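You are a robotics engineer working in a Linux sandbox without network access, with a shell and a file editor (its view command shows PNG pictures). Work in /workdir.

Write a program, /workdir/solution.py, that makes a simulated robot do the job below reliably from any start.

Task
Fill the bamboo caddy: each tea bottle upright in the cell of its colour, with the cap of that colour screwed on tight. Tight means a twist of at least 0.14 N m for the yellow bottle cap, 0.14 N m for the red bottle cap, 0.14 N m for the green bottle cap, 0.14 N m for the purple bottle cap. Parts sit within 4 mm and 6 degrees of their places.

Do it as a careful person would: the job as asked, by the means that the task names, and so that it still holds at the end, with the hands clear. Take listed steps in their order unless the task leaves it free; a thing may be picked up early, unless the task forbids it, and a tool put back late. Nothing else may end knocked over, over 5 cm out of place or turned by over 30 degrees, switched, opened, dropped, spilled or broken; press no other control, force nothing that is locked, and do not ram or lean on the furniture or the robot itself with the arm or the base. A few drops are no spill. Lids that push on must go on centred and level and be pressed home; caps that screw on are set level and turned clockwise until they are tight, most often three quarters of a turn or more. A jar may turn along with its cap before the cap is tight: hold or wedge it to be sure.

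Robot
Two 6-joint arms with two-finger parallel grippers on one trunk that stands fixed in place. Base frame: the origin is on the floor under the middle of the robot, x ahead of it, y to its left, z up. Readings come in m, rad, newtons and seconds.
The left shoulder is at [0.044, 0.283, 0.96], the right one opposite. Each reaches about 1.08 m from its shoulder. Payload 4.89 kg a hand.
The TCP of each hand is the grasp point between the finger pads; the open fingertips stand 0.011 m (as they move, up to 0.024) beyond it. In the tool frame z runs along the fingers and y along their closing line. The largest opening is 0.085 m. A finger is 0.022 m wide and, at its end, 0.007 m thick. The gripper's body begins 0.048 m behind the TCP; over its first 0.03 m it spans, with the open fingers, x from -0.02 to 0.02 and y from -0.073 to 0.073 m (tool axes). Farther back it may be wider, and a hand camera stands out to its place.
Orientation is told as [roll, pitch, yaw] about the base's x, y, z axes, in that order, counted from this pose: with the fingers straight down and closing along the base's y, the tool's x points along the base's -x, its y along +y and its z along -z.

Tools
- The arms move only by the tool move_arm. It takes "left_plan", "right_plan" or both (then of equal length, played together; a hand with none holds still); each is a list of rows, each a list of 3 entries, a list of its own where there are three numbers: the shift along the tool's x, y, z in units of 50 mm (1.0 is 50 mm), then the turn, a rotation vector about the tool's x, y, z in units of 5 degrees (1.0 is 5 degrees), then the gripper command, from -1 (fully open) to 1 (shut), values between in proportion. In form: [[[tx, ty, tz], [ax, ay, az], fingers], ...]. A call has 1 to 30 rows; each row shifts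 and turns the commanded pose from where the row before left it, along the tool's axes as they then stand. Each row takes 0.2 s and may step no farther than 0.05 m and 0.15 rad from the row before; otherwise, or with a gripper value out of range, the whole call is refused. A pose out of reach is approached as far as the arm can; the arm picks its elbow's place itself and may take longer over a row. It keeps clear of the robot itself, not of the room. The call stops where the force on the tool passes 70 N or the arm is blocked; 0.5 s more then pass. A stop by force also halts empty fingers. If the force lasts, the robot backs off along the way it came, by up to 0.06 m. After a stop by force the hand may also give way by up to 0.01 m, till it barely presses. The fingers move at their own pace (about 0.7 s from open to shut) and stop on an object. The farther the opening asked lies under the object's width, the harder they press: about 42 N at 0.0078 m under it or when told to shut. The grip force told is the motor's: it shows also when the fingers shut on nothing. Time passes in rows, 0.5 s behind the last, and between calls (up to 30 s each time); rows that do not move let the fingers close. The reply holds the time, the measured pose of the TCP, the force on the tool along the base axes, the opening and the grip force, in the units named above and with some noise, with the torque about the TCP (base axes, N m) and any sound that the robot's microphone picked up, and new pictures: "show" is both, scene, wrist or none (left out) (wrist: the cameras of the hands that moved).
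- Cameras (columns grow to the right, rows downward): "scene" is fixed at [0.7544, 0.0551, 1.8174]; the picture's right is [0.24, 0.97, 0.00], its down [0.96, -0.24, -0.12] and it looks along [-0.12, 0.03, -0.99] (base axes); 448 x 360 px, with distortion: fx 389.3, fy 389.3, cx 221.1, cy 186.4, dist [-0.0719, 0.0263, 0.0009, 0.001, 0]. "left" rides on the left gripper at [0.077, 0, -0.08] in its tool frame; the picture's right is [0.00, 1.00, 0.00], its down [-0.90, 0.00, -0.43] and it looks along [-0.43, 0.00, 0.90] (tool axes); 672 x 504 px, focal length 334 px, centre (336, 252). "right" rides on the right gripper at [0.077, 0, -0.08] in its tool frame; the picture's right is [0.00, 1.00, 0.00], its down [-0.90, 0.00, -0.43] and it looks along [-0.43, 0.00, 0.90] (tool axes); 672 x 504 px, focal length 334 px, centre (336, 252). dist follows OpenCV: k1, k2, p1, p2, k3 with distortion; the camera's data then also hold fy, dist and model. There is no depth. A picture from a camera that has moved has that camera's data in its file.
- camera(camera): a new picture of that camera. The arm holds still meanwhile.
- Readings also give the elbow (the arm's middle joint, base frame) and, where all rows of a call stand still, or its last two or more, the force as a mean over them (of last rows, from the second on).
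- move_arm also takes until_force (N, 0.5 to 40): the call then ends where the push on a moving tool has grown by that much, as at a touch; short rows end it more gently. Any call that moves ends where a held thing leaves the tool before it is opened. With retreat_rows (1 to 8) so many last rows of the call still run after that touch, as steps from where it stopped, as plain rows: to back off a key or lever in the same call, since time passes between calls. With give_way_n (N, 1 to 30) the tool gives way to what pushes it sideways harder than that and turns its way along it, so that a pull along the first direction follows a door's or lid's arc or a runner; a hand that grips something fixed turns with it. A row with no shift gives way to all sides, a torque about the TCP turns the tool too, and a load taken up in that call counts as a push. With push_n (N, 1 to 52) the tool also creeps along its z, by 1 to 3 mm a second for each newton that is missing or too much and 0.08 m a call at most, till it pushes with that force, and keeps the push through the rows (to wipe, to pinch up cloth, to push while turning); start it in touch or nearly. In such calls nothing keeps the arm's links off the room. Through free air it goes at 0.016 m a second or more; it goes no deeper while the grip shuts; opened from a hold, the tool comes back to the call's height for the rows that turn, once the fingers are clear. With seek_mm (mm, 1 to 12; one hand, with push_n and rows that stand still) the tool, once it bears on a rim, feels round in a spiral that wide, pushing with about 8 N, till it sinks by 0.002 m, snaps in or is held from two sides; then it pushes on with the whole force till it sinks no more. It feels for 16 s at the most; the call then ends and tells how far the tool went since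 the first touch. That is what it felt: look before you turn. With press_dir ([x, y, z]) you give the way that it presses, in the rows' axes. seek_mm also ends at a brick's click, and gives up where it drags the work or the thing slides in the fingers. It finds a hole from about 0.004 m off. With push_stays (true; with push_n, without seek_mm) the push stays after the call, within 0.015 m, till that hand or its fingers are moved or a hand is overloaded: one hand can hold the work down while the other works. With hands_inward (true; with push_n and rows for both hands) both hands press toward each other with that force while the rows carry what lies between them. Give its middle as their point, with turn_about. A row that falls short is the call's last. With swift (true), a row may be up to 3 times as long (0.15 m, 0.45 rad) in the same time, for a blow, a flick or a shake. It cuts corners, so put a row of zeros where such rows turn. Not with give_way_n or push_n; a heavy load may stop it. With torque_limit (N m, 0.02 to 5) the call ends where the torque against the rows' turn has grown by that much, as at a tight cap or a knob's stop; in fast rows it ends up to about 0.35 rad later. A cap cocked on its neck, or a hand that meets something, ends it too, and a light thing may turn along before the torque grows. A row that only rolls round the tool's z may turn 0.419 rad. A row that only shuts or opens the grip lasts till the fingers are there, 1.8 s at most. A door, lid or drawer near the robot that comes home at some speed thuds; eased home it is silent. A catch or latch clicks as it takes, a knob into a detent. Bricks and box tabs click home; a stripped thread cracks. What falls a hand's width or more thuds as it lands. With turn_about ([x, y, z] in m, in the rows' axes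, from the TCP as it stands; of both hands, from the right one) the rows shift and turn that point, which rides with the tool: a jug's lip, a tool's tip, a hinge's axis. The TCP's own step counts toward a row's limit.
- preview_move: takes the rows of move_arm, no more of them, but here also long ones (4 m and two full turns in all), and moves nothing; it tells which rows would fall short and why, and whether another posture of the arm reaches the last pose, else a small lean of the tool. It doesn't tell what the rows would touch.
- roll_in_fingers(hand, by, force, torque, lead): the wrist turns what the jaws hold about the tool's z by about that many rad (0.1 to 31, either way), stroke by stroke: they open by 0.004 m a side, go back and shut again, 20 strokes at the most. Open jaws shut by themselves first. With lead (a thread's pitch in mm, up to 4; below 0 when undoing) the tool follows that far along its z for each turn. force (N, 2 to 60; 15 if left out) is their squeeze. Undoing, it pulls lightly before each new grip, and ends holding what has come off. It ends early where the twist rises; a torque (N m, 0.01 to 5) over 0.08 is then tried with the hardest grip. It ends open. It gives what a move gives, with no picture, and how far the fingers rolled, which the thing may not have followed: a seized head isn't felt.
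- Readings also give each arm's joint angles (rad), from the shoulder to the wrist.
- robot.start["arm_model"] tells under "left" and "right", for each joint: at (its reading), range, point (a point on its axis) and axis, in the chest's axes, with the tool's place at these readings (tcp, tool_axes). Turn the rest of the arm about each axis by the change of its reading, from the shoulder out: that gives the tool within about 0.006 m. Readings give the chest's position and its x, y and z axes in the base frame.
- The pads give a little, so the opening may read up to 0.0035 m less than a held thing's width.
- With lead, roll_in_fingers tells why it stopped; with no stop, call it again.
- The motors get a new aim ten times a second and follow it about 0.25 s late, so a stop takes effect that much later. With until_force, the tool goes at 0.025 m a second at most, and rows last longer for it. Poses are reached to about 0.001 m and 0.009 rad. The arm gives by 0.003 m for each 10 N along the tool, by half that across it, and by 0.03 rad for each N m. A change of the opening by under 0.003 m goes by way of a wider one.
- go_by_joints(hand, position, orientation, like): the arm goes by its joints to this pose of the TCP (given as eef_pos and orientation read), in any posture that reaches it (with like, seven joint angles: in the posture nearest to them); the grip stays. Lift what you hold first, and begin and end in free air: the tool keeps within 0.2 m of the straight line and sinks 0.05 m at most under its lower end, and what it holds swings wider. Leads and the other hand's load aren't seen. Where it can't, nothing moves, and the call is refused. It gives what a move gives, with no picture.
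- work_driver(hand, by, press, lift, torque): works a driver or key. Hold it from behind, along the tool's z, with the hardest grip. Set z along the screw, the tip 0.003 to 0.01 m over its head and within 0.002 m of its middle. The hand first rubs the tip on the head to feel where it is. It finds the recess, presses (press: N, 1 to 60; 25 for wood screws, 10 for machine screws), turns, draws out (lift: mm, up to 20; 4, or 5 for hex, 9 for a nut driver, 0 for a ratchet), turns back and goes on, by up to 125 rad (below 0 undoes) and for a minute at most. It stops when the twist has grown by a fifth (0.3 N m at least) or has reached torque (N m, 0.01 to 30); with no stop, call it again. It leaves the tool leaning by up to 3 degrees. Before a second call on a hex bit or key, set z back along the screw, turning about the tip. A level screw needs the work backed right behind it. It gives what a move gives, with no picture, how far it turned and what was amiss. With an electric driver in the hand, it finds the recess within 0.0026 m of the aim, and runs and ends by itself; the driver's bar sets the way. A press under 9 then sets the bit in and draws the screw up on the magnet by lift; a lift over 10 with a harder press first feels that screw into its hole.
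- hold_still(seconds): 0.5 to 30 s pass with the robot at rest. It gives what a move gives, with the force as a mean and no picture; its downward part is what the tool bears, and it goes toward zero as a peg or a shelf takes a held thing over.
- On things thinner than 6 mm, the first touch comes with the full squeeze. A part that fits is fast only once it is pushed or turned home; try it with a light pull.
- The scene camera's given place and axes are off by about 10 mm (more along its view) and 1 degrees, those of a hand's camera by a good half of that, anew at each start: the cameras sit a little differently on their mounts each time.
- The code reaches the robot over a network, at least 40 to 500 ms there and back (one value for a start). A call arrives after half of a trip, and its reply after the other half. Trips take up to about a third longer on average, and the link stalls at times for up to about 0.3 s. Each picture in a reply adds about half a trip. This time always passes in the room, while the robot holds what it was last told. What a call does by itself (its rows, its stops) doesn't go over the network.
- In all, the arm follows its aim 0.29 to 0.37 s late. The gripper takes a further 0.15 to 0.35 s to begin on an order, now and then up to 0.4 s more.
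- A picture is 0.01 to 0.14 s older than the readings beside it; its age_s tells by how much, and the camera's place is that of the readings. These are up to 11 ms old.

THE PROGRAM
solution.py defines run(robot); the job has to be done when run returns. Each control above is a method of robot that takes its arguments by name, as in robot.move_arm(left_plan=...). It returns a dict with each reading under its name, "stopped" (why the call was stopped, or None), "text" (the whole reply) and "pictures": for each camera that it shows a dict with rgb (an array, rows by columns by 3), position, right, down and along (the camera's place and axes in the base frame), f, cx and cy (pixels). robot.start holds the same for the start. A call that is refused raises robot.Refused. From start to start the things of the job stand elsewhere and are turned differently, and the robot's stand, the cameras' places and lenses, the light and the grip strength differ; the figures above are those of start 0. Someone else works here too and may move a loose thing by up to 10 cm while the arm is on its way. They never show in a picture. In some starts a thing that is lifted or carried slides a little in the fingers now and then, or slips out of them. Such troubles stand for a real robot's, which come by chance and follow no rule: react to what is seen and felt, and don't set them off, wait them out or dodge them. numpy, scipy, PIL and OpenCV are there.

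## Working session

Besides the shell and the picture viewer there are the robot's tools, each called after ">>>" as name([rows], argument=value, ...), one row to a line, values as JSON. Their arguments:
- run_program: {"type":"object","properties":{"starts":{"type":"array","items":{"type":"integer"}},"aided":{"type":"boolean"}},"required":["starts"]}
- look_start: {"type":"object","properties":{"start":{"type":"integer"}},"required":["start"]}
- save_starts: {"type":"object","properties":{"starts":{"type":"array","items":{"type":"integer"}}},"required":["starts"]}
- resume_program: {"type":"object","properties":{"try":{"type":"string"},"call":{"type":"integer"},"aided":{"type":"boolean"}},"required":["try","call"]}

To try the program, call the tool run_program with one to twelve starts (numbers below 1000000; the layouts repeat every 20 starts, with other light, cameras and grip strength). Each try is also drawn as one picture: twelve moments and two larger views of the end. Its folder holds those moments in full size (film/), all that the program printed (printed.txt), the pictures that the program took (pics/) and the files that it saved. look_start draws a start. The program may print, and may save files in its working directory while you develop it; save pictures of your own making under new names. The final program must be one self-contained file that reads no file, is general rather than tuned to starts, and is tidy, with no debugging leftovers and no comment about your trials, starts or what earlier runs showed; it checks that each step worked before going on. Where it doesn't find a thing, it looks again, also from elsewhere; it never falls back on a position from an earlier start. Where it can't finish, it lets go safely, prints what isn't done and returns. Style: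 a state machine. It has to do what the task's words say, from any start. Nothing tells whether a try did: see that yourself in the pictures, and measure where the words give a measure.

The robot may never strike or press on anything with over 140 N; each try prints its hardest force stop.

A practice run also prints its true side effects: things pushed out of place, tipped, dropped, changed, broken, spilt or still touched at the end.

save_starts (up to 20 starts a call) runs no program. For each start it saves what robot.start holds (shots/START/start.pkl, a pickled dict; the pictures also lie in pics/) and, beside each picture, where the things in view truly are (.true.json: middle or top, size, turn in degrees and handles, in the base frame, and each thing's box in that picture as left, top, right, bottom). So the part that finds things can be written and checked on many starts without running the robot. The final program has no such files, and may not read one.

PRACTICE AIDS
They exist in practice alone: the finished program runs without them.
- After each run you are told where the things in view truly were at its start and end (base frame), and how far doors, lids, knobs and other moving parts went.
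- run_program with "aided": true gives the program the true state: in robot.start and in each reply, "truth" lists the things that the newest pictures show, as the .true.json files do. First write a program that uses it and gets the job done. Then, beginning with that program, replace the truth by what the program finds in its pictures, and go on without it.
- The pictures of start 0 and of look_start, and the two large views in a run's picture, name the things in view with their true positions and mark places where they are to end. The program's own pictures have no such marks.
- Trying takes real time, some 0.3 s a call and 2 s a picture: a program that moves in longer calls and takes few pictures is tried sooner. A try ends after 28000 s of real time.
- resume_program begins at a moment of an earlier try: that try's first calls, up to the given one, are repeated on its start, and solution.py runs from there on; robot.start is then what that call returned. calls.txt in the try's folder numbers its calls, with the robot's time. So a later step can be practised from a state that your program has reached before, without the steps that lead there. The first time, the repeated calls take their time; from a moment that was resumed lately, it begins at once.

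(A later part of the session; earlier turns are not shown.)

```bash
cd /workdir && ls && ls runs | tail -20 && wc -l src/*.py && cat build.sh && cat dev/tr.sh dev/ctx.sh dev/ed.py
```

```text
build.sh
dev
pics
runs
shots
solution.py
src
start0
013_start41
013_start50
013_start55
013_start59
014_start61
014_start62
014_start64
014_start67
014_start70
014_start73
014_start76
014_start78
015_start81
015_start83
015_start84
015_start90
015_start93
015_start96
015_start97
015_start98
  118 src/a_head.py
  455 src/b_vision.py
  289 src/c_arm.py
  533 src/d_job.py
 1395 total
#!/bin/bash
cd /workdir
cat src/a_head.py src/b_vision.py src/c_arm.py src/d_job.py > dev/sol.py
if [ "$1" = final ]; then cp dev/sol.py solution.py; else cat dev/sol.py dev/devtail.py $2 > solution.py; fi
python -m pyflakes dev/sol.py 2>/dev/null; python -c "import ast;ast.parse(open('solution.py').read())"; wc -l solution.py
#!/bin/bash
# usage: tr.sh run from to
sed -n "$2,$3p" /workdir/runs/$1/trace.txt | sed -e "s/'show': 'wrist'//; s/{} //; s/\[ */[/g; s/  */ /g; s/ F \[/ F[/; s/ M \[[^]]*\]//; s/stopped in row/STOP/; s/(right hand): //; s/(left hand): //; s/the force on the tool//" | grep -v "^ caddy" | awk '/^ picture/{printf "  (pic %s)\n",$2;next}{print}' | cut -c1-${W:-150}
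#!/bin/bash
# usage: ctx.sh run pattern before after
grep -n -B${3:-6} -A${4:-12} -m${5:-9} "$2" /workdir/runs/$1/trace.txt | sed -e "s/'show': 'wrist'//; s/{} //; s/\[ */[/g; s/  */ /g" | cut -c1-${W:-200}
def sub(f, a, b):
    s=open(f).read(); assert s.count(a)==1,(f,a,s.count(a)); open(f,'w').write(s.replace(a,b))
def between(f, a, b, new):
    s=open(f).read(); i=s.index(a); j=s.index(b,i) if b else len(s); open(f,'w').write(s[:i]+new+s[j:])
A,B,C,D=('src/a_head.py','src/b_vision.py','src/c_arm.py','src/d_job.py')
T='dev/devtail.py'
```

```bash
cd /workdir && cat src/d_job.py
```

```text
# ---------------------------------------------------------------------------------------------- the job

RIM = TABLE + Caddy.HEIGHT
CELL_FLOOR = TABLE + Caddy.FLOOR
NECK_TOP = CELL_FLOOR + Bottle.HEIGHT
TIGHT_ENOUGH, TIGHT_AIM = 0.14, 0.21
CLEAR_HEIGHT, TURNING_HEIGHT = 0.975, TABLE + 0.125
TRIES_PER_PIECE, SETBACKS_IN_ALL = 16, 24
ON_TABLE = (0.01, 0.01, 0.0002, 0.0001, 0.0001, 0.05)
IN_CELL = (0.002, 0.002, 0.0005, 0.005, 0.005, 0.03)


class Job:
    """The state machine. Each state is a method that returns the next state.

    survey -> calibrate -> choose -> locate -> grasp -> deliver -> insert | seat -> screw -> choose ... inspect -> finish
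    deliver goes by set_down to the other hand where that is needed; any setback leads to recover.
    """

    def __init__(self, robot):
        self.robot = robot
        self.arms = [Arm(robot, 'left'), Arm(robot, 'right')]
        self.caddy = Caddy()
        self.bottles = {colour: Bottle(colour) for colour in COLOURS}
        self.caps = {colour: Cap(colour) for colour in COLOURS}
        self.pieces = [*self.bottles.values(), *self.caps.values()]
        self.scene = None
        self.bare = None
        self.piece = None
        self.setbacks = 0
        self.inspections = 0

    def run(self):
        state = self.survey
        while state:
            try:
                state = state()
            except (Setback, self.robot.Refused) as trouble:
                print(f'Setback in {state.__name__}: {trouble}')
                self.setbacks += 1
                if self.piece:
                    self.piece.tries += 1
                    self.piece.in_doubt = True
                state = self.recover if self.setbacks < SETBACKS_IN_ALL + 3 else self.report

    # -- helpers

    def use(self, arm):
        """Makes this the working arm, with the other out of its way."""
        for other in self.arms:
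            if other is not arm:
                self.arm = other
                other.park()
        self.arm = arm
        return arm

    def overview(self):
        """The scene camera's picture with both arms out of the way."""
        self.use(self.arm).park()
        picture = self.robot.camera(camera='scene')['pictures']['scene']
        camera = Pose(np.array([picture['right'], picture['down'], picture['along']]).T, picture['position'])
        return View(picture, camera, np.zeros(6))

    def sweep(self):
        """Yields pictures of the whole work area from the hands' cameras."""
        for arm in self.arms:
            for x, y in ((0.68, 0.05), (0.85, 0.2), (0.68, 0.38)):
                target = np.array([x, y * arm.sign, TABLE])
                yield self.use(arm).look_from(arm.viewpoint(target, arm.azimuth(target), 0.42))

    def obstacles(self, piece):
        return [self.caddy] + [other for other in self.pieces if other is not piece and other.pose is not None]

    def across(self):
        """The heading across the caddy, away from the robot."""
        return wrap(self.caddy.pose.yaw + math.pi / 2, math.pi)

    def goal_stretch(self, arm, piece):
        height = 0.965 if isinstance(piece, Bottle) else 0.97
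        return arm.stretch(at_height(self.caddy.cell(piece.colour).origin, height))

    def can_deliver(self, arm, piece):
        return self.goal_stretch(arm, piece) <= max(EASY_STRETCH, min(self.goal_stretch(a, piece) for a in self.arms))

    def arm_for(self, piece):
        """The arm that reaches the piece and, if there is one, its place too."""
        over = piece.centre + 0.1 * UP
        return min(self.arms, key=lambda arm: (arm.stretch(over) > EASY_STRETCH or arm.sign * over[1] < -0.17,
                                               not self.can_deliver(arm, piece), arm.stretch(over)))

    def merit(self, arm, piece, opening, *tools):
        """How good the worst of these tool poses is: room to the other things first, then little turn of the wrist."""
        twist = max(arm.twist(tool.origin, tool.axes) for tool in tools)
        if twist > WRIST_RANGE or arm.stretch(tools[0].origin, tools[0].axes) > FULL_STRETCH:
            return -1.0
        hull = np.vstack([arm.hull(tool, opening) for tool in tools])
        return min(clearance(hull[hull[:, 2] < CLEAR_HEIGHT + 0.01], self.obstacles(piece)), 0.008) - 0.0005 * twist

    def best_grasp(self, arm, piece, grasps):
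        """(merit, grasp) of the best of these grasps."""
        return max(((self.merit(arm, piece, g.opening, g.tool, g.standoff) + g.preference, g) for g in grasps), key=first)

    def best_turn(self, piece, pose, squareness):
        """(merit, arm, yaw) of the best quarter turn of a fallen piece in this pose, about square to the arm's plane."""
        options = [(-1.0, None, None)]
        for yaw in [bearing(pose.axes[:, 2])] if pose.lies else np.arange(16) * math.pi / 8:
            grasp = turning_grasp(piece, pose, yaw)
            sweep = [grasp.tool @ Pose(turn((0, -angle, 0)), (0, 0, 0)) for angle in (0, math.pi / 4, math.pi / 2)]
            sweep.append(grasp.standoff)
            for arm in self.arms:
                square = abs(math.sin(yaw - arm.azimuth(grasp.tool.origin, grasp.tool.axes))) > squareness
                if square and all(arm.stretch(t.origin + 0.09 * UP, t.axes) < EASY_STRETCH for t in sweep):
                    options.append((self.merit(arm, piece, grasp.opening, *sweep) + 0.001 * (arm is self.arm), arm, yaw))
        return max(options, key=first)

    def room_at(self, place):
        """How far the bare table reaches round this place."""
        places, room = self.bare
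        return room[np.argmin(np.hypot(*(places - place)[:, :2].T))]

    def due(self):
        """The pieces that can be worked on now: bottles first, then the caps of the bottles that are home."""
        open_pieces = [p for p in self.pieces if not p.home and p.tries < TRIES_PER_PIECE]
        return ([p for p in open_pieces if isinstance(p, Bottle)]
                or [p for p in open_pieces if self.bottles[p.colour].home])

    def set_home(self, bottle, home):
        bottle.home = home
        self.caddy.filled = {colour for colour in COLOURS if self.bottles[colour].home}

    def see_in_cell(self, view, bottle):
        """Checks that the bottle stands in its cell, and notes exactly where."""
        cell = self.caddy.cell(bottle.colour)
        self.set_home(bottle, True)
        score, pose = fit_piece(view, bottle, cell, IN_CELL)
        good = score > 0.45 and apart(pose.origin, cell.origin) < 0.004
        bottle.pose = pose if good else cell
        return good

    def travel_height(self):
        """The tool's height at which the load passes over the bottles."""
        load = self.arm.load
        hanging = np.linalg.norm(self.arm.grip(load.middle)) + load.HEIGHT / 2 if load else 0.0
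        return max(TRAVEL_HEIGHT, NECK_TOP + 0.018 + hanging)

    def look_at_caddy(self, distance=0.26, swing=0.0, aside=0.0):
        arm, yaw = self.arm, self.across()
        target = self.caddy.pose(self.caddy.middle) + aside * heading(yaw + math.pi / 2)
        height = self.travel_height()
        return arm.look_from(arm.viewpoint(target, yaw + swing, distance, -0.15 * heading(yaw + math.pi / 2), height), height)

    def measure_caddy(self):
        """Measures the caddy anew; what stands in it goes along."""
        caddy = self.caddy
        for distance, swing in ((0.26, 0.0), (0.36, 0.0), (0.36, 0.8)):
            view = self.look_at_caddy(distance, swing)
            pose, (share,) = refine([view], caddy, caddy.pose, ON_TABLE)
            if share < 0.6:
                _, rough = find_caddy(view, caddy)
                if rough is not None:
                    rough = upright(caddy.pose.yaw + wrap(rough.yaw - caddy.pose.yaw, math.pi), rough.origin)
                    pose, (share,) = refine([view], caddy, rough, ON_TABLE, (12, 8, 5, 3, 2))
            if share >= 0.6:
                for piece in self.pieces:
                    if piece.home:
                        piece.pose = pose @ caddy.pose.inverse() @ piece.pose
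                caddy.pose = pose
                return view
        raise Setback('the caddy was not found')

    def pick_up(self, grasps, height=None):
        """Checks the piece once more from close by, grips it and lifts it. grasps(pose) lists the ways to grip it."""
        arm, piece = self.arm, self.piece
        merit, planned = self.best_grasp(arm, piece, grasps(piece.pose))
        if merit < -0.006:
            raise Setback(f'the {piece.name} cannot be gripped where it is')
        axes, over = planned.standoff.axes, planned.standoff.origin
        arm.go(arm.above(CLEAR_HEIGHT), arm.drawn_in(at_height(over, max(over[2], CLEAR_HEIGHT)), axes),
               axes=axes, opening=planned.opening)
        view = arm.look(arm.drawn_in(over, axes), step=0.005, until_force=6)
        score, pose = fit_piece(view, piece, piece.pose, (0.003, 0.003, 0.003, 0.06, 0.06, 0.05), (14, 8, 5, 3, 2))
        change, grasp = min(((np.linalg.norm(g.tool.origin - planned.tool.origin) + 0.02 * np.linalg.norm(g.tool.axes - axes), g)
                             for g in grasps(pose)), key=first)
        if score < piece.SURE or change > 0.011:
            raise Setback(f'the {piece.name} has moved')
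        piece.pose = pose
        arm.settle(grasp.standoff, 0.001)
        if arm.move(grasp.tool.origin, step=0.005, until_force=6):
            raise Setback(f'the hand met something on its way down to the {piece.name}')
        arm.move(opening=0.0)
        if abs(arm.reading('width') - piece.WIDTH) > 0.004:
            raise Setback(f'the fingers did not close on the {piece.name}')
        arm.load, arm.grip = piece, arm.pose.inverse() @ pose
        arm.grip.origin[1] -= arm.pose.inverse()(grasp.tool.origin)[1]
        arm.measure_grip(arm.look(arm.above(arm.aim[2] + 0.02), arm.above(height or self.travel_height()), step=0.025))

    def free_spot(self):
        """A place on the bare table and a yaw for the load: where both hands reach it, and where it can be turned over."""
        arm, piece = self.arm, self.piece
        places, room = self.bare
        others, rated, options = self.obstacles(piece), [], []
        for place, space in zip(places[room > 0.025], room[room > 0.025]):
            if apart(place, self.caddy.pose.origin) < 0.25:
                space = min(space, clearance((place + 0.012 * UP)[None], others))
                beyond = max(a.stretch(at_height(place, CLEAR_HEIGHT)) for a in self.arms) - (EASY_STRETCH - 0.02)
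                rated.append((min(space, 0.06) - 2 * max(beyond, 0) - 0.03 * abs(place[1]), place))
        spread = []
        for rating, place in sorted(rated, key=first, reverse=True):
            if len(spread) < 12 and all(apart(place, other) > 0.025 for _, other in spread):
                spread.append((rating, place))
        for rating, place in spread:
            turns = {}
            for yaw in self.across() + np.arange(16) * math.pi / 8:
                tool = arm.tool_for(place, yaw)
                load = tool @ arm.grip
                merit = min(self.merit(arm, piece, piece.WIDTH + 0.018, tool), clearance(load(piece.BODY[::4]), others))
                if not load.stands and merit > 0:
                    key = yaw * load.lies
                    turns[key] = turns.get(key) or self.best_turn(piece, load, 0.85)
                    merit += max(turns[key][0], -0.02)
                options.append((rating + 4 * merit - 0.1 * (not load.stands and merit <= 0), place, yaw))
        if not options:
            raise Setback('there is no free place on the table')
        return max(options, key=first)[1:]

    def put_down(self, place, yaw, height):
        """Sets the load level on the table and lets go."""
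        arm, piece = self.arm, self.piece
        tool = arm.tool_for(place, yaw)
        arm.measure_grip(arm.look_from(Pose(tool.axes, arm.drawn_in(at_height(tool.origin, height), tool.axes)), height))
        tool = arm.tool_for(place, yaw)
        touched = (arm.move(tool.origin + 0.012 * UP, axes=tool.axes, step=0.005, until_force=4)
                   or arm.lower(tool.origin[2] - 0.012, 4, 0.003))
        if not touched or abs(arm.foot[2] - TABLE) > 0.012:
            places, room = self.bare
            room[:] = np.minimum(room, np.hypot(*(places - place)[:, :2].T) - 0.02)
            raise Setback('the hand did not find bare table')
        load = arm.pose @ arm.grip
        piece.pose = Pose(load.axes, load.origin + (TABLE - arm.foot[2]) * UP)
        piece.in_doubt = not piece.pose.stands
        self.let_go(TRAVEL_HEIGHT)

    def let_go(self, height):
        """Opens the fingers, draws straight up and looks down."""
        arm, piece = self.arm, self.piece
        arm.load = None
        arm.move(opening=piece.WIDTH + 0.017)
        return arm.look(arm.above(min(arm.aim[2] + 0.06, 0.975)), arm.above(height), step=0.025)

    # -- states

    def survey(self):
        """Finds the rough layout."""
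        self.scene = self.overview()
        for view in itertools.chain([self.scene], self.sweep()):
            score, pose = find_caddy(view, self.caddy)
            if score > 0.3:
                self.caddy.pose = pose
                break
        else:
            raise Setback('the caddy was not found')
        return self.calibrate

    def calibrate(self):
        """Reads the cells' colours and fits a hand camera's mount to pictures of the caddy from several sides."""
        caddy = self.caddy
        arm = self.use(next(arm for arm in reversed(self.arms) if not arm.calibrated))
        views = [self.look_at_caddy(0.3)]
        caddy.order = None
        score, pose = find_caddy(views[0], caddy)
        if score < 0.25:
            raise Setback('the caddy is not where it seemed to be')
        pose, _ = refine(views, caddy, pose, (0.01, 0.01, 0.01, 0.005, 0.005, 0.05), (12, 8, 5, 3))
        (clarity, order), pose = max(((caddy.read_strips(views[0], p), p) for p in (pose, pose @ upright(math.pi, (0, 0, 0)))),
                                     key=lambda reading: reading[0][0])
        if clarity < 0.3:
            raise Setback("the cells' colours could not be read")
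        caddy.order, caddy.pose = order, upright(pose.yaw, at_height(pose.origin, TABLE))
        for distance, swing, aside in ((0.24, -1.3, 0.0), (0.22, 0.0, -0.07), (0.22, 0.0, 0.07), (0.24, 1.3, 0.0)):
            views.append(self.look_at_caddy(distance, swing * arm.sign, aside * arm.sign))
        mount = np.zeros(6)
        pose, shares = refine(views, caddy, caddy.pose, ON_TABLE, (24, 16, 12, 8, 5, 3, 2, 2), mount=mount)
        if min(shares) < 0.6:
            raise Setback('the pictures of the caddy do not agree')
        caddy.pose, arm.mount, arm.calibrated = pose, mount, True
        return self.take_stock if all(arm.calibrated for arm in self.arms) else self.calibrate

    def take_stock(self):
        """Aligns the scene camera on the caddy and finds the pieces and the bare table in its picture."""
        score, pose = find_caddy(self.scene, self.caddy)
        if score > 0.3 and apart(pose.origin, self.caddy.pose.origin) < 0.04:
            self.scene.set_mount(np.r_[at_height(self.caddy.pose.origin - pose.origin, 0) @ self.scene.nominal.axes, 0, 0, 0])
        self.bare = bare_table(self.scene, self.caddy)
        for piece in self.pieces:
            score, pose = find_piece(self.scene, piece, piece.RESTS)
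            piece.pose = pose if score > 0.65 * piece.SURE else None
        return self.choose

    def choose(self):
        """Takes a piece that is lost next, or else the one that is easiest to grip."""
        def ease(piece):
            if piece.pose is None:
                return 0.02 - 0.01 * piece.tries
            return self.best_grasp(self.arm_for(piece), piece, carrying_grasps(piece, piece.pose))[0] - 0.003 * piece.tries

        self.piece = max(self.due(), key=ease, default=None)
        if self.piece is None:
            return self.inspect
        return self.search if self.piece.pose is None else self.locate

    def search(self):
        """Looks all over for the piece, in whatever attitude: from above first, then with the hands' cameras."""
        piece = self.piece
        piece.in_doubt = True
        for view in itertools.chain([self.overview()] if piece.tries % 2 else [], self.sweep()):
            score, pose = find_piece(view, piece, piece.attitudes)
            if score > 0.85 * piece.SURE:
                piece.pose = pose
                return self.locate
        raise Setback(f'the {piece.name} was not found')

    def locate(self):
        """Measures the piece and its neighbours from above, and from two sides as well if it may have fallen."""
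        piece = self.piece
        arm = self.use(self.arm_for(piece))
        for distance, swing in ((0.27, 0.0), (0.34, 0.9 * arm.sign)):
            azimuth = arm.azimuth(piece.centre)
            view = arm.look_from(arm.viewpoint(piece.centre, azimuth + swing, distance), opening=0.066)
            for other in self.pieces:
                if other is not piece and not other.home and (other.pose is None or apart(other.centre, piece.centre) < 0.25):
                    score, pose = find_piece(view, other, other.attitudes)
                    other.pose = pose if score > other.SURE else other.pose
            score, pose = find_piece(view, piece, piece.attitudes)
            if score < 0.8 * piece.SURE:
                continue
            centre = pose(piece.middle)
            if apart(centre, piece.centre) > 0.07:
                piece.pose, piece.tries = pose, piece.tries + 1
                return self.choose
            if piece.in_doubt or (isinstance(piece, Cap) and piece.upside(view, pose) < 0):
                sides = [arm.look_from(arm.viewpoint(centre, azimuth, 0.25, lean * heading(azimuth))) for lean in (-0.45, 0.45)]
                score, pose = triangulate([view, *sides], piece, pose)
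            if score > piece.SURE:
                piece.pose = pose
                ready = not pose.stands and pose.slant < 0.2 and self.room_at(piece.centre) > 0.02
                return self.turn_over if ready and self.best_turn(piece, pose, 0.7)[0] > 0.001 else self.grasp
        piece.pose = None
        raise Setback(f'the {piece.name} is not where it was')

    def grasp(self):
        self.use(self.arm_for(self.piece))
        self.pick_up(lambda pose: carrying_grasps(self.piece, pose))
        return self.deliver

    def deliver(self):
        """Sends the load home if it sits well in a hand that reaches there."""
        arm, piece = self.arm, self.piece
        sound = abs(arm.reading('width') - piece.WIDTH) < 0.004 and Pose(DOWN @ arm.grip.axes, (0, 0, 0)).tilt < 0.3
        if not sound or not self.can_deliver(arm, piece) or piece.tries >= TRIES_PER_PIECE:
            return self.set_down
        return self.insert if isinstance(piece, Bottle) else self.seat

    def set_down(self):
        """Puts the load on the bare table: for the other hand, for a better grip, or to be turned over."""
        self.put_down(*self.free_spot(), self.travel_height())
        self.piece.tries += 1
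        return self.locate if self.piece.tries < TRIES_PER_PIECE else self.choose

    def turn_over(self):
        """Gives a fallen piece a quarter turn: the hand grips it leaning one way and sets it down leaning the other."""
        piece = self.piece
        _, arm, yaw = self.best_turn(piece, piece.pose, 0.7)
        self.use(arm)
        self.pick_up(lambda pose: [turning_grasp(piece, pose, yaw)], TURNING_HEIGHT)
        self.put_down(at_height(piece.centre, TABLE), arm.aim[3], TURNING_HEIGHT)
        piece.tries += 1
        return self.locate if piece.tries < TRIES_PER_PIECE else self.choose

    def insert(self):
        """Lowers the bottle into its cell, feeling for the mouth if it meets the rim."""
        arm, bottle = self.arm, self.piece
        arm.measure_grip(self.measure_caddy())
        cell, inward = self.caddy.cell(bottle.colour), -heading(self.across())
        azimuth = arm.azimuth(cell.origin)
        yaw = azimuth + wrap(cell.yaw - azimuth, math.pi)
        yaw -= wrap(Pose(tool_axes(yaw) @ arm.grip.axes, (0, 0, 0)).yaw - cell.yaw, math.pi / 2)
        foot = at_height(cell.origin, RIM + 0.008)
        tool = arm.tool_for(foot, yaw)
        high = arm.drawn_in(at_height(tool.origin, self.travel_height()), tool.axes, inward)
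        view = arm.look(arm.above(high[2]), high, axes=tool.axes)
        arm.measure_grip(view)
        tool = arm.tool_for(foot, yaw)
        view = arm.look(at_height(high + (tool.origin - high) * (apart(high, tool.origin) < 0.006), tool.origin[2] + 0.004),
                        tool.origin, axes=tool.axes, step=0.025)
        arm.measure_grip(view)
        arm.settle(arm.tool_for(foot, yaw))
        bottom = arm.aim[2] - (arm.foot[2] - CELL_FLOOR) - 0.006
        touched = arm.lower(bottom, 6)
        if touched and arm.foot[2] > CELL_FLOOR + 0.006:
            arm.move(push_n=10, seek_mm=5, still=2)
            touched = arm.lower(min(bottom, arm.aim[2] - 0.003), 6)
        if not touched or abs(arm.foot[2] - CELL_FLOOR) > 0.006:
            raise Setback(f'the {bottle.name} did not go into its cell')
        view = self.let_go(1.03)
        if not self.see_in_cell(view, bottle) and not self.see_in_cell(self.measure_caddy(), bottle):
            self.set_home(bottle, False)
            raise Setback(f'the {bottle.name} does not stand in its cell')
        return self.choose

    def seat(self):
        """Sets the cap level on its bottle's neck, feeling for it if it meets the lip."""
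        arm, cap = self.arm, self.piece
        bottle = self.bottles[cap.colour]
        for attempt in range(2):
            if attempt:
                self.measure_caddy()
            yaw = arm.azimuth(bottle.centre) + 0.8
            view = arm.look_from(Pose(tool_axes(yaw), arm.drawn_in(at_height(bottle.centre, 1.02))))
            if self.see_in_cell(view, bottle):
                break
        else:
            self.set_home(bottle, False)
            raise Setback(f'the {bottle.name} is not in its cell')
        arm.measure_grip(view)
        foot = at_height(bottle.pose((0, 0, bottle.HEIGHT)), NECK_TOP + 0.006)
        askew = Pose(DOWN @ arm.grip.axes, (0, 0, 0)).tilt > 0.05
        tool = arm.tool_for(foot, yaw, askew)
        arm.measure_grip(arm.look(tool.origin + 0.003 * UP, axes=tool.axes, step=0.015))
        arm.settle(arm.tool_for(foot, yaw, askew))
        touched = arm.lower(arm.aim[2] - (arm.foot[2] - NECK_TOP) - 0.016, 4, 0.003)
        if touched and arm.foot[2] > NECK_TOP - 0.0055:
            arm.move(push_n=7, seek_mm=4, still=2)
        if not touched or arm.foot[2] > NECK_TOP - 0.0055:
            raise Setback(f'the {cap.name} did not go onto the neck')
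        cap.pose, arm.load = upright(0, arm.foot), None
        if askew or apart(cap.centre, arm.pose.origin) > 0.0015 or arm.grip.origin[2] > 0.029:
            arm.move(opening=0.056)
            centred = Pose(tool_axes(yaw), cap.centre + 0.0175 * UP)
            arm.go(centred.origin, axes=centred.axes, step=0.004)
            arm.settle(centred)
            arm.move(opening=0.0)
        return self.screw

    def regrip(self, yaw):
        """Opens the fingers round the cap, turns back to this yaw and grips again."""
        arm = self.arm
        arm.move(opening=0.056)
        arm.roll(arm.aim[3] - yaw, rise=0.0015)
        arm.move(opening=0.0)
        if abs(arm.reading('width') - Cap.WIDTH) > 0.004:
            raise Setback(f'the fingers did not close on the {self.piece.name}')

    def screw(self):
        """Turns the cap down stroke by stroke, and the last bit in small steps while reading the twist."""
        arm, cap = self.arm, self.piece
        azimuth = arm.azimuth(arm.aim[:3])
        turned, twists = 0.0, []
        for stroke in range(5):
            if stroke:
                self.regrip(azimuth + WRIST_RANGE)
            start = arm.measured()[3]
            span = start - (azimuth - WRIST_RANGE)
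            brisk = np.clip(9.0 - turned, 0, span)
            resisted = brisk > 0.1 and arm.roll(brisk, 0.35, push_n=5, torque_limit=0.08)
            if not resisted and span - brisk > 0.1:
                resisted = arm.roll(span - brisk, 0.13, push_n=5, torque_limit=0.08)
            twists = [0.0]
            while (resisted or arm.reading('moment')[2] > 0.1) and twists[-1] < TIGHT_AIM and len(twists) < 14 \
                    and arm.aim[3] > azimuth - WRIST_RANGE - 0.1:
                arm.roll(0.05, 0.025, still=3, push_n=5)
                twists.append(arm.reading('moment')[2])
            turned += start - arm.aim[3]
            if twists[-1] >= TIGHT_AIM or (len(twists) > 5 and np.mean(twists[-4:]) > TIGHT_ENOUGH + 0.02):
                break
        else:
            raise Setback(f'the {cap.name} does not get tight')
        view = self.let_go(1.02)
        if not self.see_on_bottle(view, cap):
            raise Setback(f'the {cap.name} does not sit on its bottle')
        cap.home = True
        return self.choose

    def see_on_bottle(self, view, cap):
        """Checks that the cap sits on its bottle, and notes exactly where."""
        seat = self.bottles[cap.colour].pose @ upright(0, (0, 0, 0.114))
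        score, pose = fit_piece(view, cap, seat, (0.002, 0.002, 0.003, 0.01, 0.01, 0.01))
        top = np.vstack([ring(radius, cap.HEIGHT, count=12) for radius in (0.005, 0.01, 0.015)])
        filled = sample(view.mask(cap.colour), view.project(seat(top)), 0).mean()
        cap.pose = pose if score > 0.4 else seat
        return filled > 0.6 and np.linalg.norm(cap.pose.origin - seat.origin) < 0.005

    def recover(self):
        """After a setback: lifts the hand clear, with its load if it still has one, and takes the work up again."""
        arm = self.arm
        arm.aim = arm.measured()
        if arm.load and not arm.holds:
            arm.load.pose = upright(0, at_height(arm.pose.origin, TABLE))
            for piece in self.pieces:
                piece.in_doubt |= piece.pose is not None and apart(piece.centre, arm.pose.origin) < 0.2
            arm.load = None
        if not arm.load:
            arm.move(opening=max(arm.opening, min(arm.reading('width') + 0.017, WIDEST)))
        arm.move(arm.above(min(arm.aim[2] + 0.06, self.travel_height())), arm.above(self.travel_height()), step=0.02)
        if arm.load:
            return self.deliver if self.setbacks < SETBACKS_IN_ALL else self.set_down
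        if self.setbacks >= SETBACKS_IN_ALL or (self.bare is None and self.setbacks > 4):
            return self.finish
        return self.survey if self.bare is None else self.choose

    def inspect(self):
        """Looks the caddy over, and takes up again what is not as it should be."""
        self.inspections += 1
        view = self.measure_caddy()
        for colour in COLOURS:
            bottle, cap = self.bottles[colour], self.caps[colour]
            if cap.home:
                cap.home = self.see_on_bottle(view, cap)
            elif bottle.home:
                self.set_home(bottle, self.see_in_cell(view, bottle))
        return self.choose if self.due() and self.inspections < 3 else self.finish

    def finish(self):
        self.use(self.arm).park()
        return self.report

    def report(self):
        left = [piece.name for piece in self.pieces if not piece.home]
        print('Not done: ' + ', '.join(left) if left else 'All four bottles stand in their cells with their caps tight.')


def run(robot):
    Job(robot).run()
```

```bash
cd /workdir && cat src/a_head.py src/c_arm.py
```

```text
"""Fill the bamboo caddy: each tea bottle in the cell of its colour, with its cap screwed on tight.

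The scene camera gives the rough layout. Each hand camera is calibrated on the caddy and then measures
bottles and caps by fitting their outlines, on the table and in the fingers. The left hand takes the
bottles and the right hand the caps; what one hand cannot bring home, it sets down for the other.
Lengths are in metres, angles in radians, places in the robot's base frame.
"""
import functools
import itertools
import math

import cv2
import numpy as np
from scipy.spatial.transform import Rotation

COLOURS = ('yellow', 'red', 'green', 'purple')
TABLE = 0.8
UP = np.array([0.0, 0.0, 1.0])


# ---------------------------------------------------------------------------------------------- geometry

def first(entry):
    return entry[0]


def wrap(angle, period=2 * math.pi):
    return (angle + period / 2) % period - period / 2


def heading(angle):
    return np.array([math.cos(angle), math.sin(angle), 0.0])


def bearing(vector):
    return math.atan2(vector[1], vector[0])


def turn(vector):
    return cv2.Rodrigues(np.array(vector, float))[0]


def at_height(point, z):
    return np.array([point[0], point[1], z])


def apart(a, b):
    """Distance in the plane of the table."""
    return math.hypot(a[0] - b[0], a[1] - b[1])


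def lean_of(axis):
    """The level rotation vector that takes the vertical to this axis."""
    side = np.cross(UP, axis)
    size = np.linalg.norm(side)
    return side * math.atan2(size, axis[2]) / size if size > 1e-9 else np.array([math.pi * (axis[2] < 0), 0, 0])


class Pose:
    """Axes and origin of a rigid thing; calling it takes the thing's points to the outer frame."""

    def __init__(self, axes, origin):
        self.axes = np.array(axes, float)
        self.origin = np.array(origin, float)

    def __call__(self, points):
        return np.asarray(points) @ self.axes.T + self.origin

    def __matmul__(self, other):
        return Pose(self.axes @ other.axes, self(other.origin))

    def inverse(self):
        return Pose(self.axes.T, -self.origin @ self.axes)

    @property
    def tilt(self):
        return math.acos(np.clip(self.axes[2, 2], -1, 1))

    @property
    def slant(self):
        """The angle by which its axis is off the vertical or the horizontal, whichever is nearer."""
        return abs(wrap(self.tilt, math.pi / 2))

    @property
    def lies(self):
        return abs(self.axes[2, 2]) < math.sqrt(0.5)

    @property
    def stands(self):
        return self.axes[2, 2] >= math.sqrt(0.5)

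    @property
    def yaw(self):
        return bearing(turn(-lean_of(self.axes[:, 2])) @ self.axes[:, 0])


def upright(yaw, origin):
    return Pose(turn(yaw * UP), origin)


def box(xs, ys, zs):
    return np.array(list(itertools.product(xs, ys, zs)), float)


def ring(radius, z, straight=0.0, count=40):
    """A circle, or a square with rounded corners, around the z axis."""
    a = (np.arange(count) + 0.5) * 2 * math.pi / count
    xy = np.c_[np.cos(a), np.sin(a)]
    return np.c_[radius * xy + straight * np.sign(xy), np.full(count, z)]


def depth_in(polygon, points):
    """How far each point lies inside a convex polygon; negative outside."""
    side = np.roll(polygon, -1, 0) - polygon
    normals = np.c_[side[:, 1], -side[:, 0]] / (np.linalg.norm(side, axis=1, keepdims=True) + 1e-9)
    return ((polygon * normals).sum(1) - points @ normals.T).min(1)


# ---------------------------------------------------------------------------------------------- the arms

DOWN = np.diag([-1.0, 1.0, -1.0])
CAMERA = Pose([[0, -0.9025, -0.4307], [1, 0, 0], [0, -0.4307, 0.9025]], (0.077, 0, -0.08))
FINGERS_IN_PICTURE = np.array([[-50.0, 300], [720, 300], [720, 560], [-50, 560]])
JOINT_HULL = np.vstack([ring(0.055, -0.01, count=12), ring(0.045, -0.04, count=10), ring(0.02, -0.055, count=4)])
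WIDEST = 0.085
EASY_STRETCH, FULL_STRETCH = 0.803, 0.813
WRIST_RANGE = 2.8
TRAVEL_HEIGHT = 0.99


class Setback(Exception):
    """A step did not come off."""


def tool_axes(yaw, lean=(0, 0, 0)):
    return turn(lean) @ turn(yaw * UP) @ DOWN


@functools.cache
def hand_hull(opening):
    """Points on the outside of the fingers, the gripper's body, the wrist and the camera, in the tool frame."""
    tip = math.sqrt(0.057 ** 2 - (opening / 2 - 0.005) ** 2) - 0.0322
    sections = ((0, 0.007, 0.011), (0.019, 0.010, 0.011), (0.0375, 0.017, 0.014), (0.045, 0.024, 0.02),
                (0.054, 0.031, 0.02), (0.072, 0.031, 0.02), (0.09, 0.031, 0.02))
    fingers = [box((-x, 0, x), np.outer((-1, 1), (opening / 2, opening / 2 + y)).ravel(), (tip - back,))
               for back, y, x in sections]
    palm = box((-0.02, 0.02), (-0.015, 0, 0.015), (-0.048,))
    wrist = [ring(0.035 + 0.08 * back, -back, count=14) for back in np.arange(0.075, 0.29, 0.02)]
    camera = [ring(0.033, z, count=12) + [0.077, 0, 0] for z in (-0.06, -0.085, -0.11)]
    return np.vstack([*fingers, palm, *wrist, *camera])


def clearance(points, things):
    """The least distance from the points to the things."""
    least = 1.0
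    for thing in things if len(points) else ():
        local = thing.pose.inverse()(points)
        for half_x, half_y, rounding, bottom, top in thing.SOLIDS:
            beyond = np.abs(local[:, :2]) - (half_x, half_y)
            side = np.linalg.norm(np.maximum(beyond, 0), axis=1) + np.minimum(beyond.max(1), 0) - rounding
            least = min(least, np.max([side, bottom - local[:, 2], local[:, 2] - top], axis=0).min())
    return least


class Grasp:
    """A way to grip a piece: the tool's pose, the opening to come with, and how far back the approach begins."""

    def __init__(self, piece, pose, tool, opening, preference=0.0):
        self.tool, self.opening, self.preference = tool, opening, preference
        rise = pose(piece.middle)[2] + piece.extent(pose, UP) + 0.035 - tool.origin[2]
        self.standoff = Pose(tool.axes, tool.origin + tool.axes[:, 2] * rise / tool.axes[2, 2])


def low_grasp(piece, pose, yaw, pitch, height, preference=0.0):
    """Takes a cap or a lying bottle at this height on its axis, with the hand leaning back toward the yaw by the pitch.

    The fingertips stay clear of the side that it rests on, and of the side that a quarter turn would rest it on.
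    """
    axes = tool_axes(yaw) @ turn((0, pitch, 0))
    depth = min(piece.extent(pose, UP) - 0.004 - 0.011 * abs(math.sin(pitch)), 0.0115)
    room = max(piece.extent(pose, heading(yaw)) - 0.003 - 0.011 * math.cos(pitch), 0.0)
    tips = pose((0, 0, height)) - depth * UP - np.clip(0.01 * math.sin(pitch), -room, room) * heading(yaw)
    return Grasp(piece, pose, Pose(axes, tips - 0.0225 * axes[:, 2]), piece.WIDTH + 0.018, preference)


def carrying_grasps(piece, pose):
    """The ways to grip a piece from above."""
    axis = pose.axes[:, 2]
    if isinstance(piece, Bottle) and not pose.lies:
        lean = lean_of(axis) * (pose.tilt > 0.15)
        return [Grasp(piece, pose, Pose(tool_axes(pose.yaw + k * math.pi / 2, lean), pose((0, 0, height))), opening, preference)
                for k in range(4) for height, opening, preference in ((0.089, 0.066, 0.002), (0.101, 0.062, 0.0))]
    yaws = np.arange(24) * math.pi / 12 if abs(axis[2]) > 0.96 else bearing(axis) + np.array([0, math.pi])
    offsets = (0.0, -0.025, 0.02) if isinstance(piece, Bottle) else (0.0,)
    return [low_grasp(piece, pose, yaw, pitch, piece.HEIGHT / 2 + offset, -0.012 * abs(pitch) - 0.05 * abs(offset))
            for yaw in yaws for pitch in (0.0, 0.25, -0.25, 0.5, -0.5) for offset in offsets]


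def turning_grasp(piece, pose, yaw):
    """The grip from which a quarter turn of the hand brings a fallen piece nearer to upright."""
    return low_grasp(piece, pose, bearing(pose.axes[:, 2]) if pose.lies else yaw, piece.LEAN, piece.HANDLE)


class Arm:
    """One arm with its gripper and camera. It keeps track of the commanded pose as (x, y, z, yaw, lean x, lean y)."""

    def __init__(self, robot, side):
        self.robot, self.side = robot, side
        self.sign = 1 if side == 'left' else -1
        self.base = np.array([0.06, 0.42 * self.sign, 0.96])
        self.parking = np.array([0.45, 0.42 * self.sign, 1.13])
        self.mount = np.zeros(6)
        self.calibrated = False
        self.opening = WIDEST
        self.load = None
        self.grip = None
        self.reply = robot.start
        self.aim = self.measured()

    def reading(self, name):
        return self.reply[f'{self.side}_{name}']

    @property
    def pose(self):
        return Pose(Rotation.from_euler('xyz', self.reading('orientation')).as_matrix() @ DOWN, self.reading('eef_pos'))

    @property
    def axes(self):
        return tool_axes(self.aim[3], (*self.aim[4:], 0))

    @property
    def holds(self):
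        return self.reading('width') > 0.015

    @staticmethod
    def angles(axes, near):
        """Yaw, on the branch near the given one, and lean of these tool axes."""
        flipped = Pose(axes @ DOWN, (0, 0, 0))
        return np.r_[near + wrap(flipped.yaw - near), lean_of(flipped.axes[:, 2])[:2]]

    def measured(self):
        joints = self.reading('joint angles')
        return np.r_[self.pose.origin, self.angles(self.pose.axes, self.sign * (joints[6] - joints[0]))]

    def azimuth(self, position, axes=DOWN):
        """The heading of the arm's plane with the tool there."""
        wrist = position - 0.242 * axes[:, 2] - self.base
        return bearing(wrist) + self.sign * math.asin(0.1333 / max(apart(wrist, (0, 0)), 0.14))

    def forearm_end(self, position, axes):
        """Where the forearm meets the wrist with the tool there, and the direction square to the arm's plane."""
        azimuth = self.azimuth(position, axes)
        sideways = heading(azimuth + math.pi / 2)
        link = np.cross(axes[:, 2], sideways)
        return position - 0.242 * axes[:, 2] - 0.0997 * link / np.linalg.norm(link) + 0.1333 * self.sign * sideways, sideways

    def stretch(self, position, axes=DOWN):
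        """The distance that upper arm and forearm have to span with the tool there."""
        return np.linalg.norm(self.forearm_end(position, axes)[0] - self.base)

    def hull(self, tool, opening):
        """Points on the outside of the hand and the wrist's joints with the tool there."""
        end, sideways = self.forearm_end(tool.origin, tool.axes)
        return np.vstack([tool(hand_hull(opening))] + [JOINT_HULL + end - k * self.sign * sideways for k in (0, 0.07, 0.14)])

    def twist(self, position, axes):
        """How far the wrist is turned from its middle with the tool there."""
        azimuth = self.azimuth(position, axes)
        return abs(self.angles(axes, azimuth)[0] - azimuth)

    def drawn_in(self, position, axes=DOWN, direction=None):
        """The position, drawn in as far as it takes to be in reach."""
        direction = at_height(self.base - position, 0) if direction is None else direction
        for _ in range(100):
            if self.stretch(position, axes) < EASY_STRETCH + 0.005:
                break
            position = position + 0.003 * direction / np.linalg.norm(direction)
        return position

    def viewpoint(self, target, yaw, distance, lean=np.zeros(3), lowest=TRAVEL_HEIGHT):
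        """A tool pose that shows the target above the fingers, leaning outward as far as the reach demands."""
        outward = -heading(self.azimuth(target) + math.pi / 2)
        for extra in np.arange(0, 0.6, 0.03):
            axes = tool_axes(yaw, lean + extra * outward)
            position = target - axes @ CAMERA(distance * np.array([0, -0.26, 0.97]))
            position[2] = max(position[2], lowest)
            if self.stretch(position, axes) < EASY_STRETCH - 0.008:
                break
        return Pose(axes, self.drawn_in(position, axes))

    def row(self, shift=(0, 0, 0), spin=(0, 0, 0)):
        return [[float(s) / 0.05 for s in shift], [math.degrees(a) / 5 for a in spin], 1 - 2 * self.opening / WIDEST]

    def send(self, rows, show='none', **options):
        """Plays the rows. Returns whether they were stopped; raises a setback if the load is gone."""
        for start in range(0, len(rows), 30):
            shown = show if start + 30 >= len(rows) else 'none'
            self.reply = self.robot.move_arm(**{f'{self.side}_plan': rows[start:start + 30]}, show=shown, **options)
            if self.reply['stopped']:
                break
        if self.load and not self.holds:
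            raise Setback(f'the {self.load.name} slipped out')
        return bool(self.reply['stopped'])

    def move(self, *way, axes=None, opening=None, step=0.04, still=0, trust=0.4, **options):
        """Moves through the points of the way, turning to the axes meanwhile. Returns whether it was stopped."""
        self.opening = self.opening if opening is None else opening
        way = [self.aim[:3]] + [np.array(point, float) for point in way or [self.aim[:3]]]
        goal = self.aim[3:] if axes is None else self.angles(axes, self.azimuth(way[-1], axes))
        progress = np.cumsum([0] + [apart(a, b) + 1e-4 for a, b in zip(way, way[1:])])
        marks = [np.r_[point, self.aim[3:] + (goal - self.aim[3:]) * p / progress[-1]] for point, p in zip(way, progress)]
        path = [self.aim]
        for a, b in zip(marks, marks[1:]):
            length = np.linalg.norm((b - a)[:3])
            count = max(1, math.ceil(length / step), math.ceil(np.linalg.norm((b - a)[3:]) / 0.135))
            eased = [count - 0.4, count - 0.12] if b is marks[-1] and length / count > 0.012 else []
            path += [a + (b - a) * k / count for k in [*range(1, count), *eased, count]]
        poses = [Pose(tool_axes(p[3], (*p[4:], 0)), p[:3]) for p in path]
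        steps = [a.inverse() @ b for a, b in zip(poses, poses[1:])]
        rows = [self.row(s.origin, Rotation.from_matrix(s.axes).as_rotvec()) for s in steps] + [self.row()] * still
        stopped = self.send(rows, **options)
        self.aim = path[-1] + (1 if stopped or 'push_n' in options else trust) * (self.measured() - path[-1])
        return stopped

    def go(self, *way, **options):
        """A move through free air."""
        if self.move(*way, **options) or np.linalg.norm(self.reading('contact_force')) > 15:
            raise Setback(f'the {self.side} arm met something')

    def look(self, *way, **options):
        """A move through free air, and the picture of the hand's camera at its end."""
        self.go(*way, still=1, show='wrist', **options)
        view = View(self.reply['pictures'][self.side], self.pose @ CAMERA, self.mount)
        view.covered.append(FINGERS_IN_PICTURE)
        if self.load:
            half = self.load.WIDTH / 2 + 0.003
            view.covered.append(view.outline(self.pose @ self.grip, box((-half, half), (-half, half), (0, self.load.HEIGHT)))[2])
        return view

    def above(self, z):
        """The point over the tool at this height or higher."""
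        return self.drawn_in(at_height(self.aim, max(self.aim[2], z)), self.axes)

    def look_from(self, pose, height=TRAVEL_HEIGHT, **options):
        return self.look(self.above(height), pose.origin, axes=pose.axes, **options)

    def settle(self, pose, tolerance=0.0008):
        for _ in range(3):
            if apart(self.pose.origin, pose.origin) > tolerance or np.abs(self.pose.axes - pose.axes).max() > 0.015:
                self.go(pose.origin, axes=pose.axes, step=0.004, trust=0.6)

    def lower(self, z, force, step=0.005):
        """Goes straight down to this height at most. Returns whether it touched something."""
        return self.move(at_height(self.aim, z), step=step, until_force=force)

    def roll(self, angle, pace=0.41, rise=0.0, still=0, **options):
        """Rolls the tool about its axis, clockwise from above for angles over zero. Returns whether it was stopped."""
        count = max(1, math.ceil(abs(angle) / pace))
        rows = [self.row(shift=(0, 0, -rise))] * bool(rise) + [self.row(spin=(0, 0, angle / count))] * count
        stopped = self.send(rows + [self.row()] * still, **options)
        self.aim = self.measured()
        return stopped

    def park(self):
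        if np.linalg.norm(self.aim[:3] - self.parking) > 0.02:
            self.go(self.above(TRAVEL_HEIGHT + 0.01), self.parking, axes=tool_axes(0))

    def measure_grip(self, view):
        """Finds how the load sits in the fingers, which it may have slid in."""
        tool, piece, best = self.pose, self.load, (0.0, None)
        slides = [(0, 0, (5, 3, 2)), (0, 0, (20, 12, 6, 3, 2))]
        slides += [(z, a, (12, 6, 3, 2)) for z in (0, 0.005, 0.011, 0.02) for a in (0, 0.07, -0.07, 0.17, -0.17)]
        for z, angle, reaches in slides:
            guess = tool @ Pose(turn((0, angle, 0)), (0, 0, z)) @ self.grip
            pose, (share,) = refine([view], piece, guess, (0.004, 0.0015, 0.004, 0.06, 0.15, 0.05), reaches, tool.axes)
            if share > best[0] + 0.02:
                best = (share, pose)
            if share > 0.72:
                break
        if best[0] > 0.45:
            self.grip = tool.inverse() @ best[1]
        return best[0] > 0.45

    def underside(self):
        """In the tool's frame: the middle of the side on which the load would rest, and the direction up from it."""
        load = Pose(DOWN @ self.grip.axes, (0, 0, 0))
        axis = load.axes[:, 2]
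        up = UP - axis[2] * axis if load.lies else axis[2] * axis
        up = DOWN @ up / np.linalg.norm(up)
        return self.grip(self.load.middle) - self.load.extent(self.grip, up) * up, up

    def tool_for(self, foot, yaw, level=True):
        """The tool pose that brings the load's underside there, as level as the reach allows."""
        underside, up = self.underside()
        lean = lean_of(tool_axes(yaw) @ up)
        for part in (1.0, 0.75, 0.5, 0.25, 0.0) if level else (0.0,):
            axes = tool_axes(yaw, -part * lean)
            position = foot - axes @ underside
            if self.stretch(position, axes) < FULL_STRETCH:
                break
        return Pose(axes, position)

    @property
    def foot(self):
        return self.pose(self.underside()[0])
```

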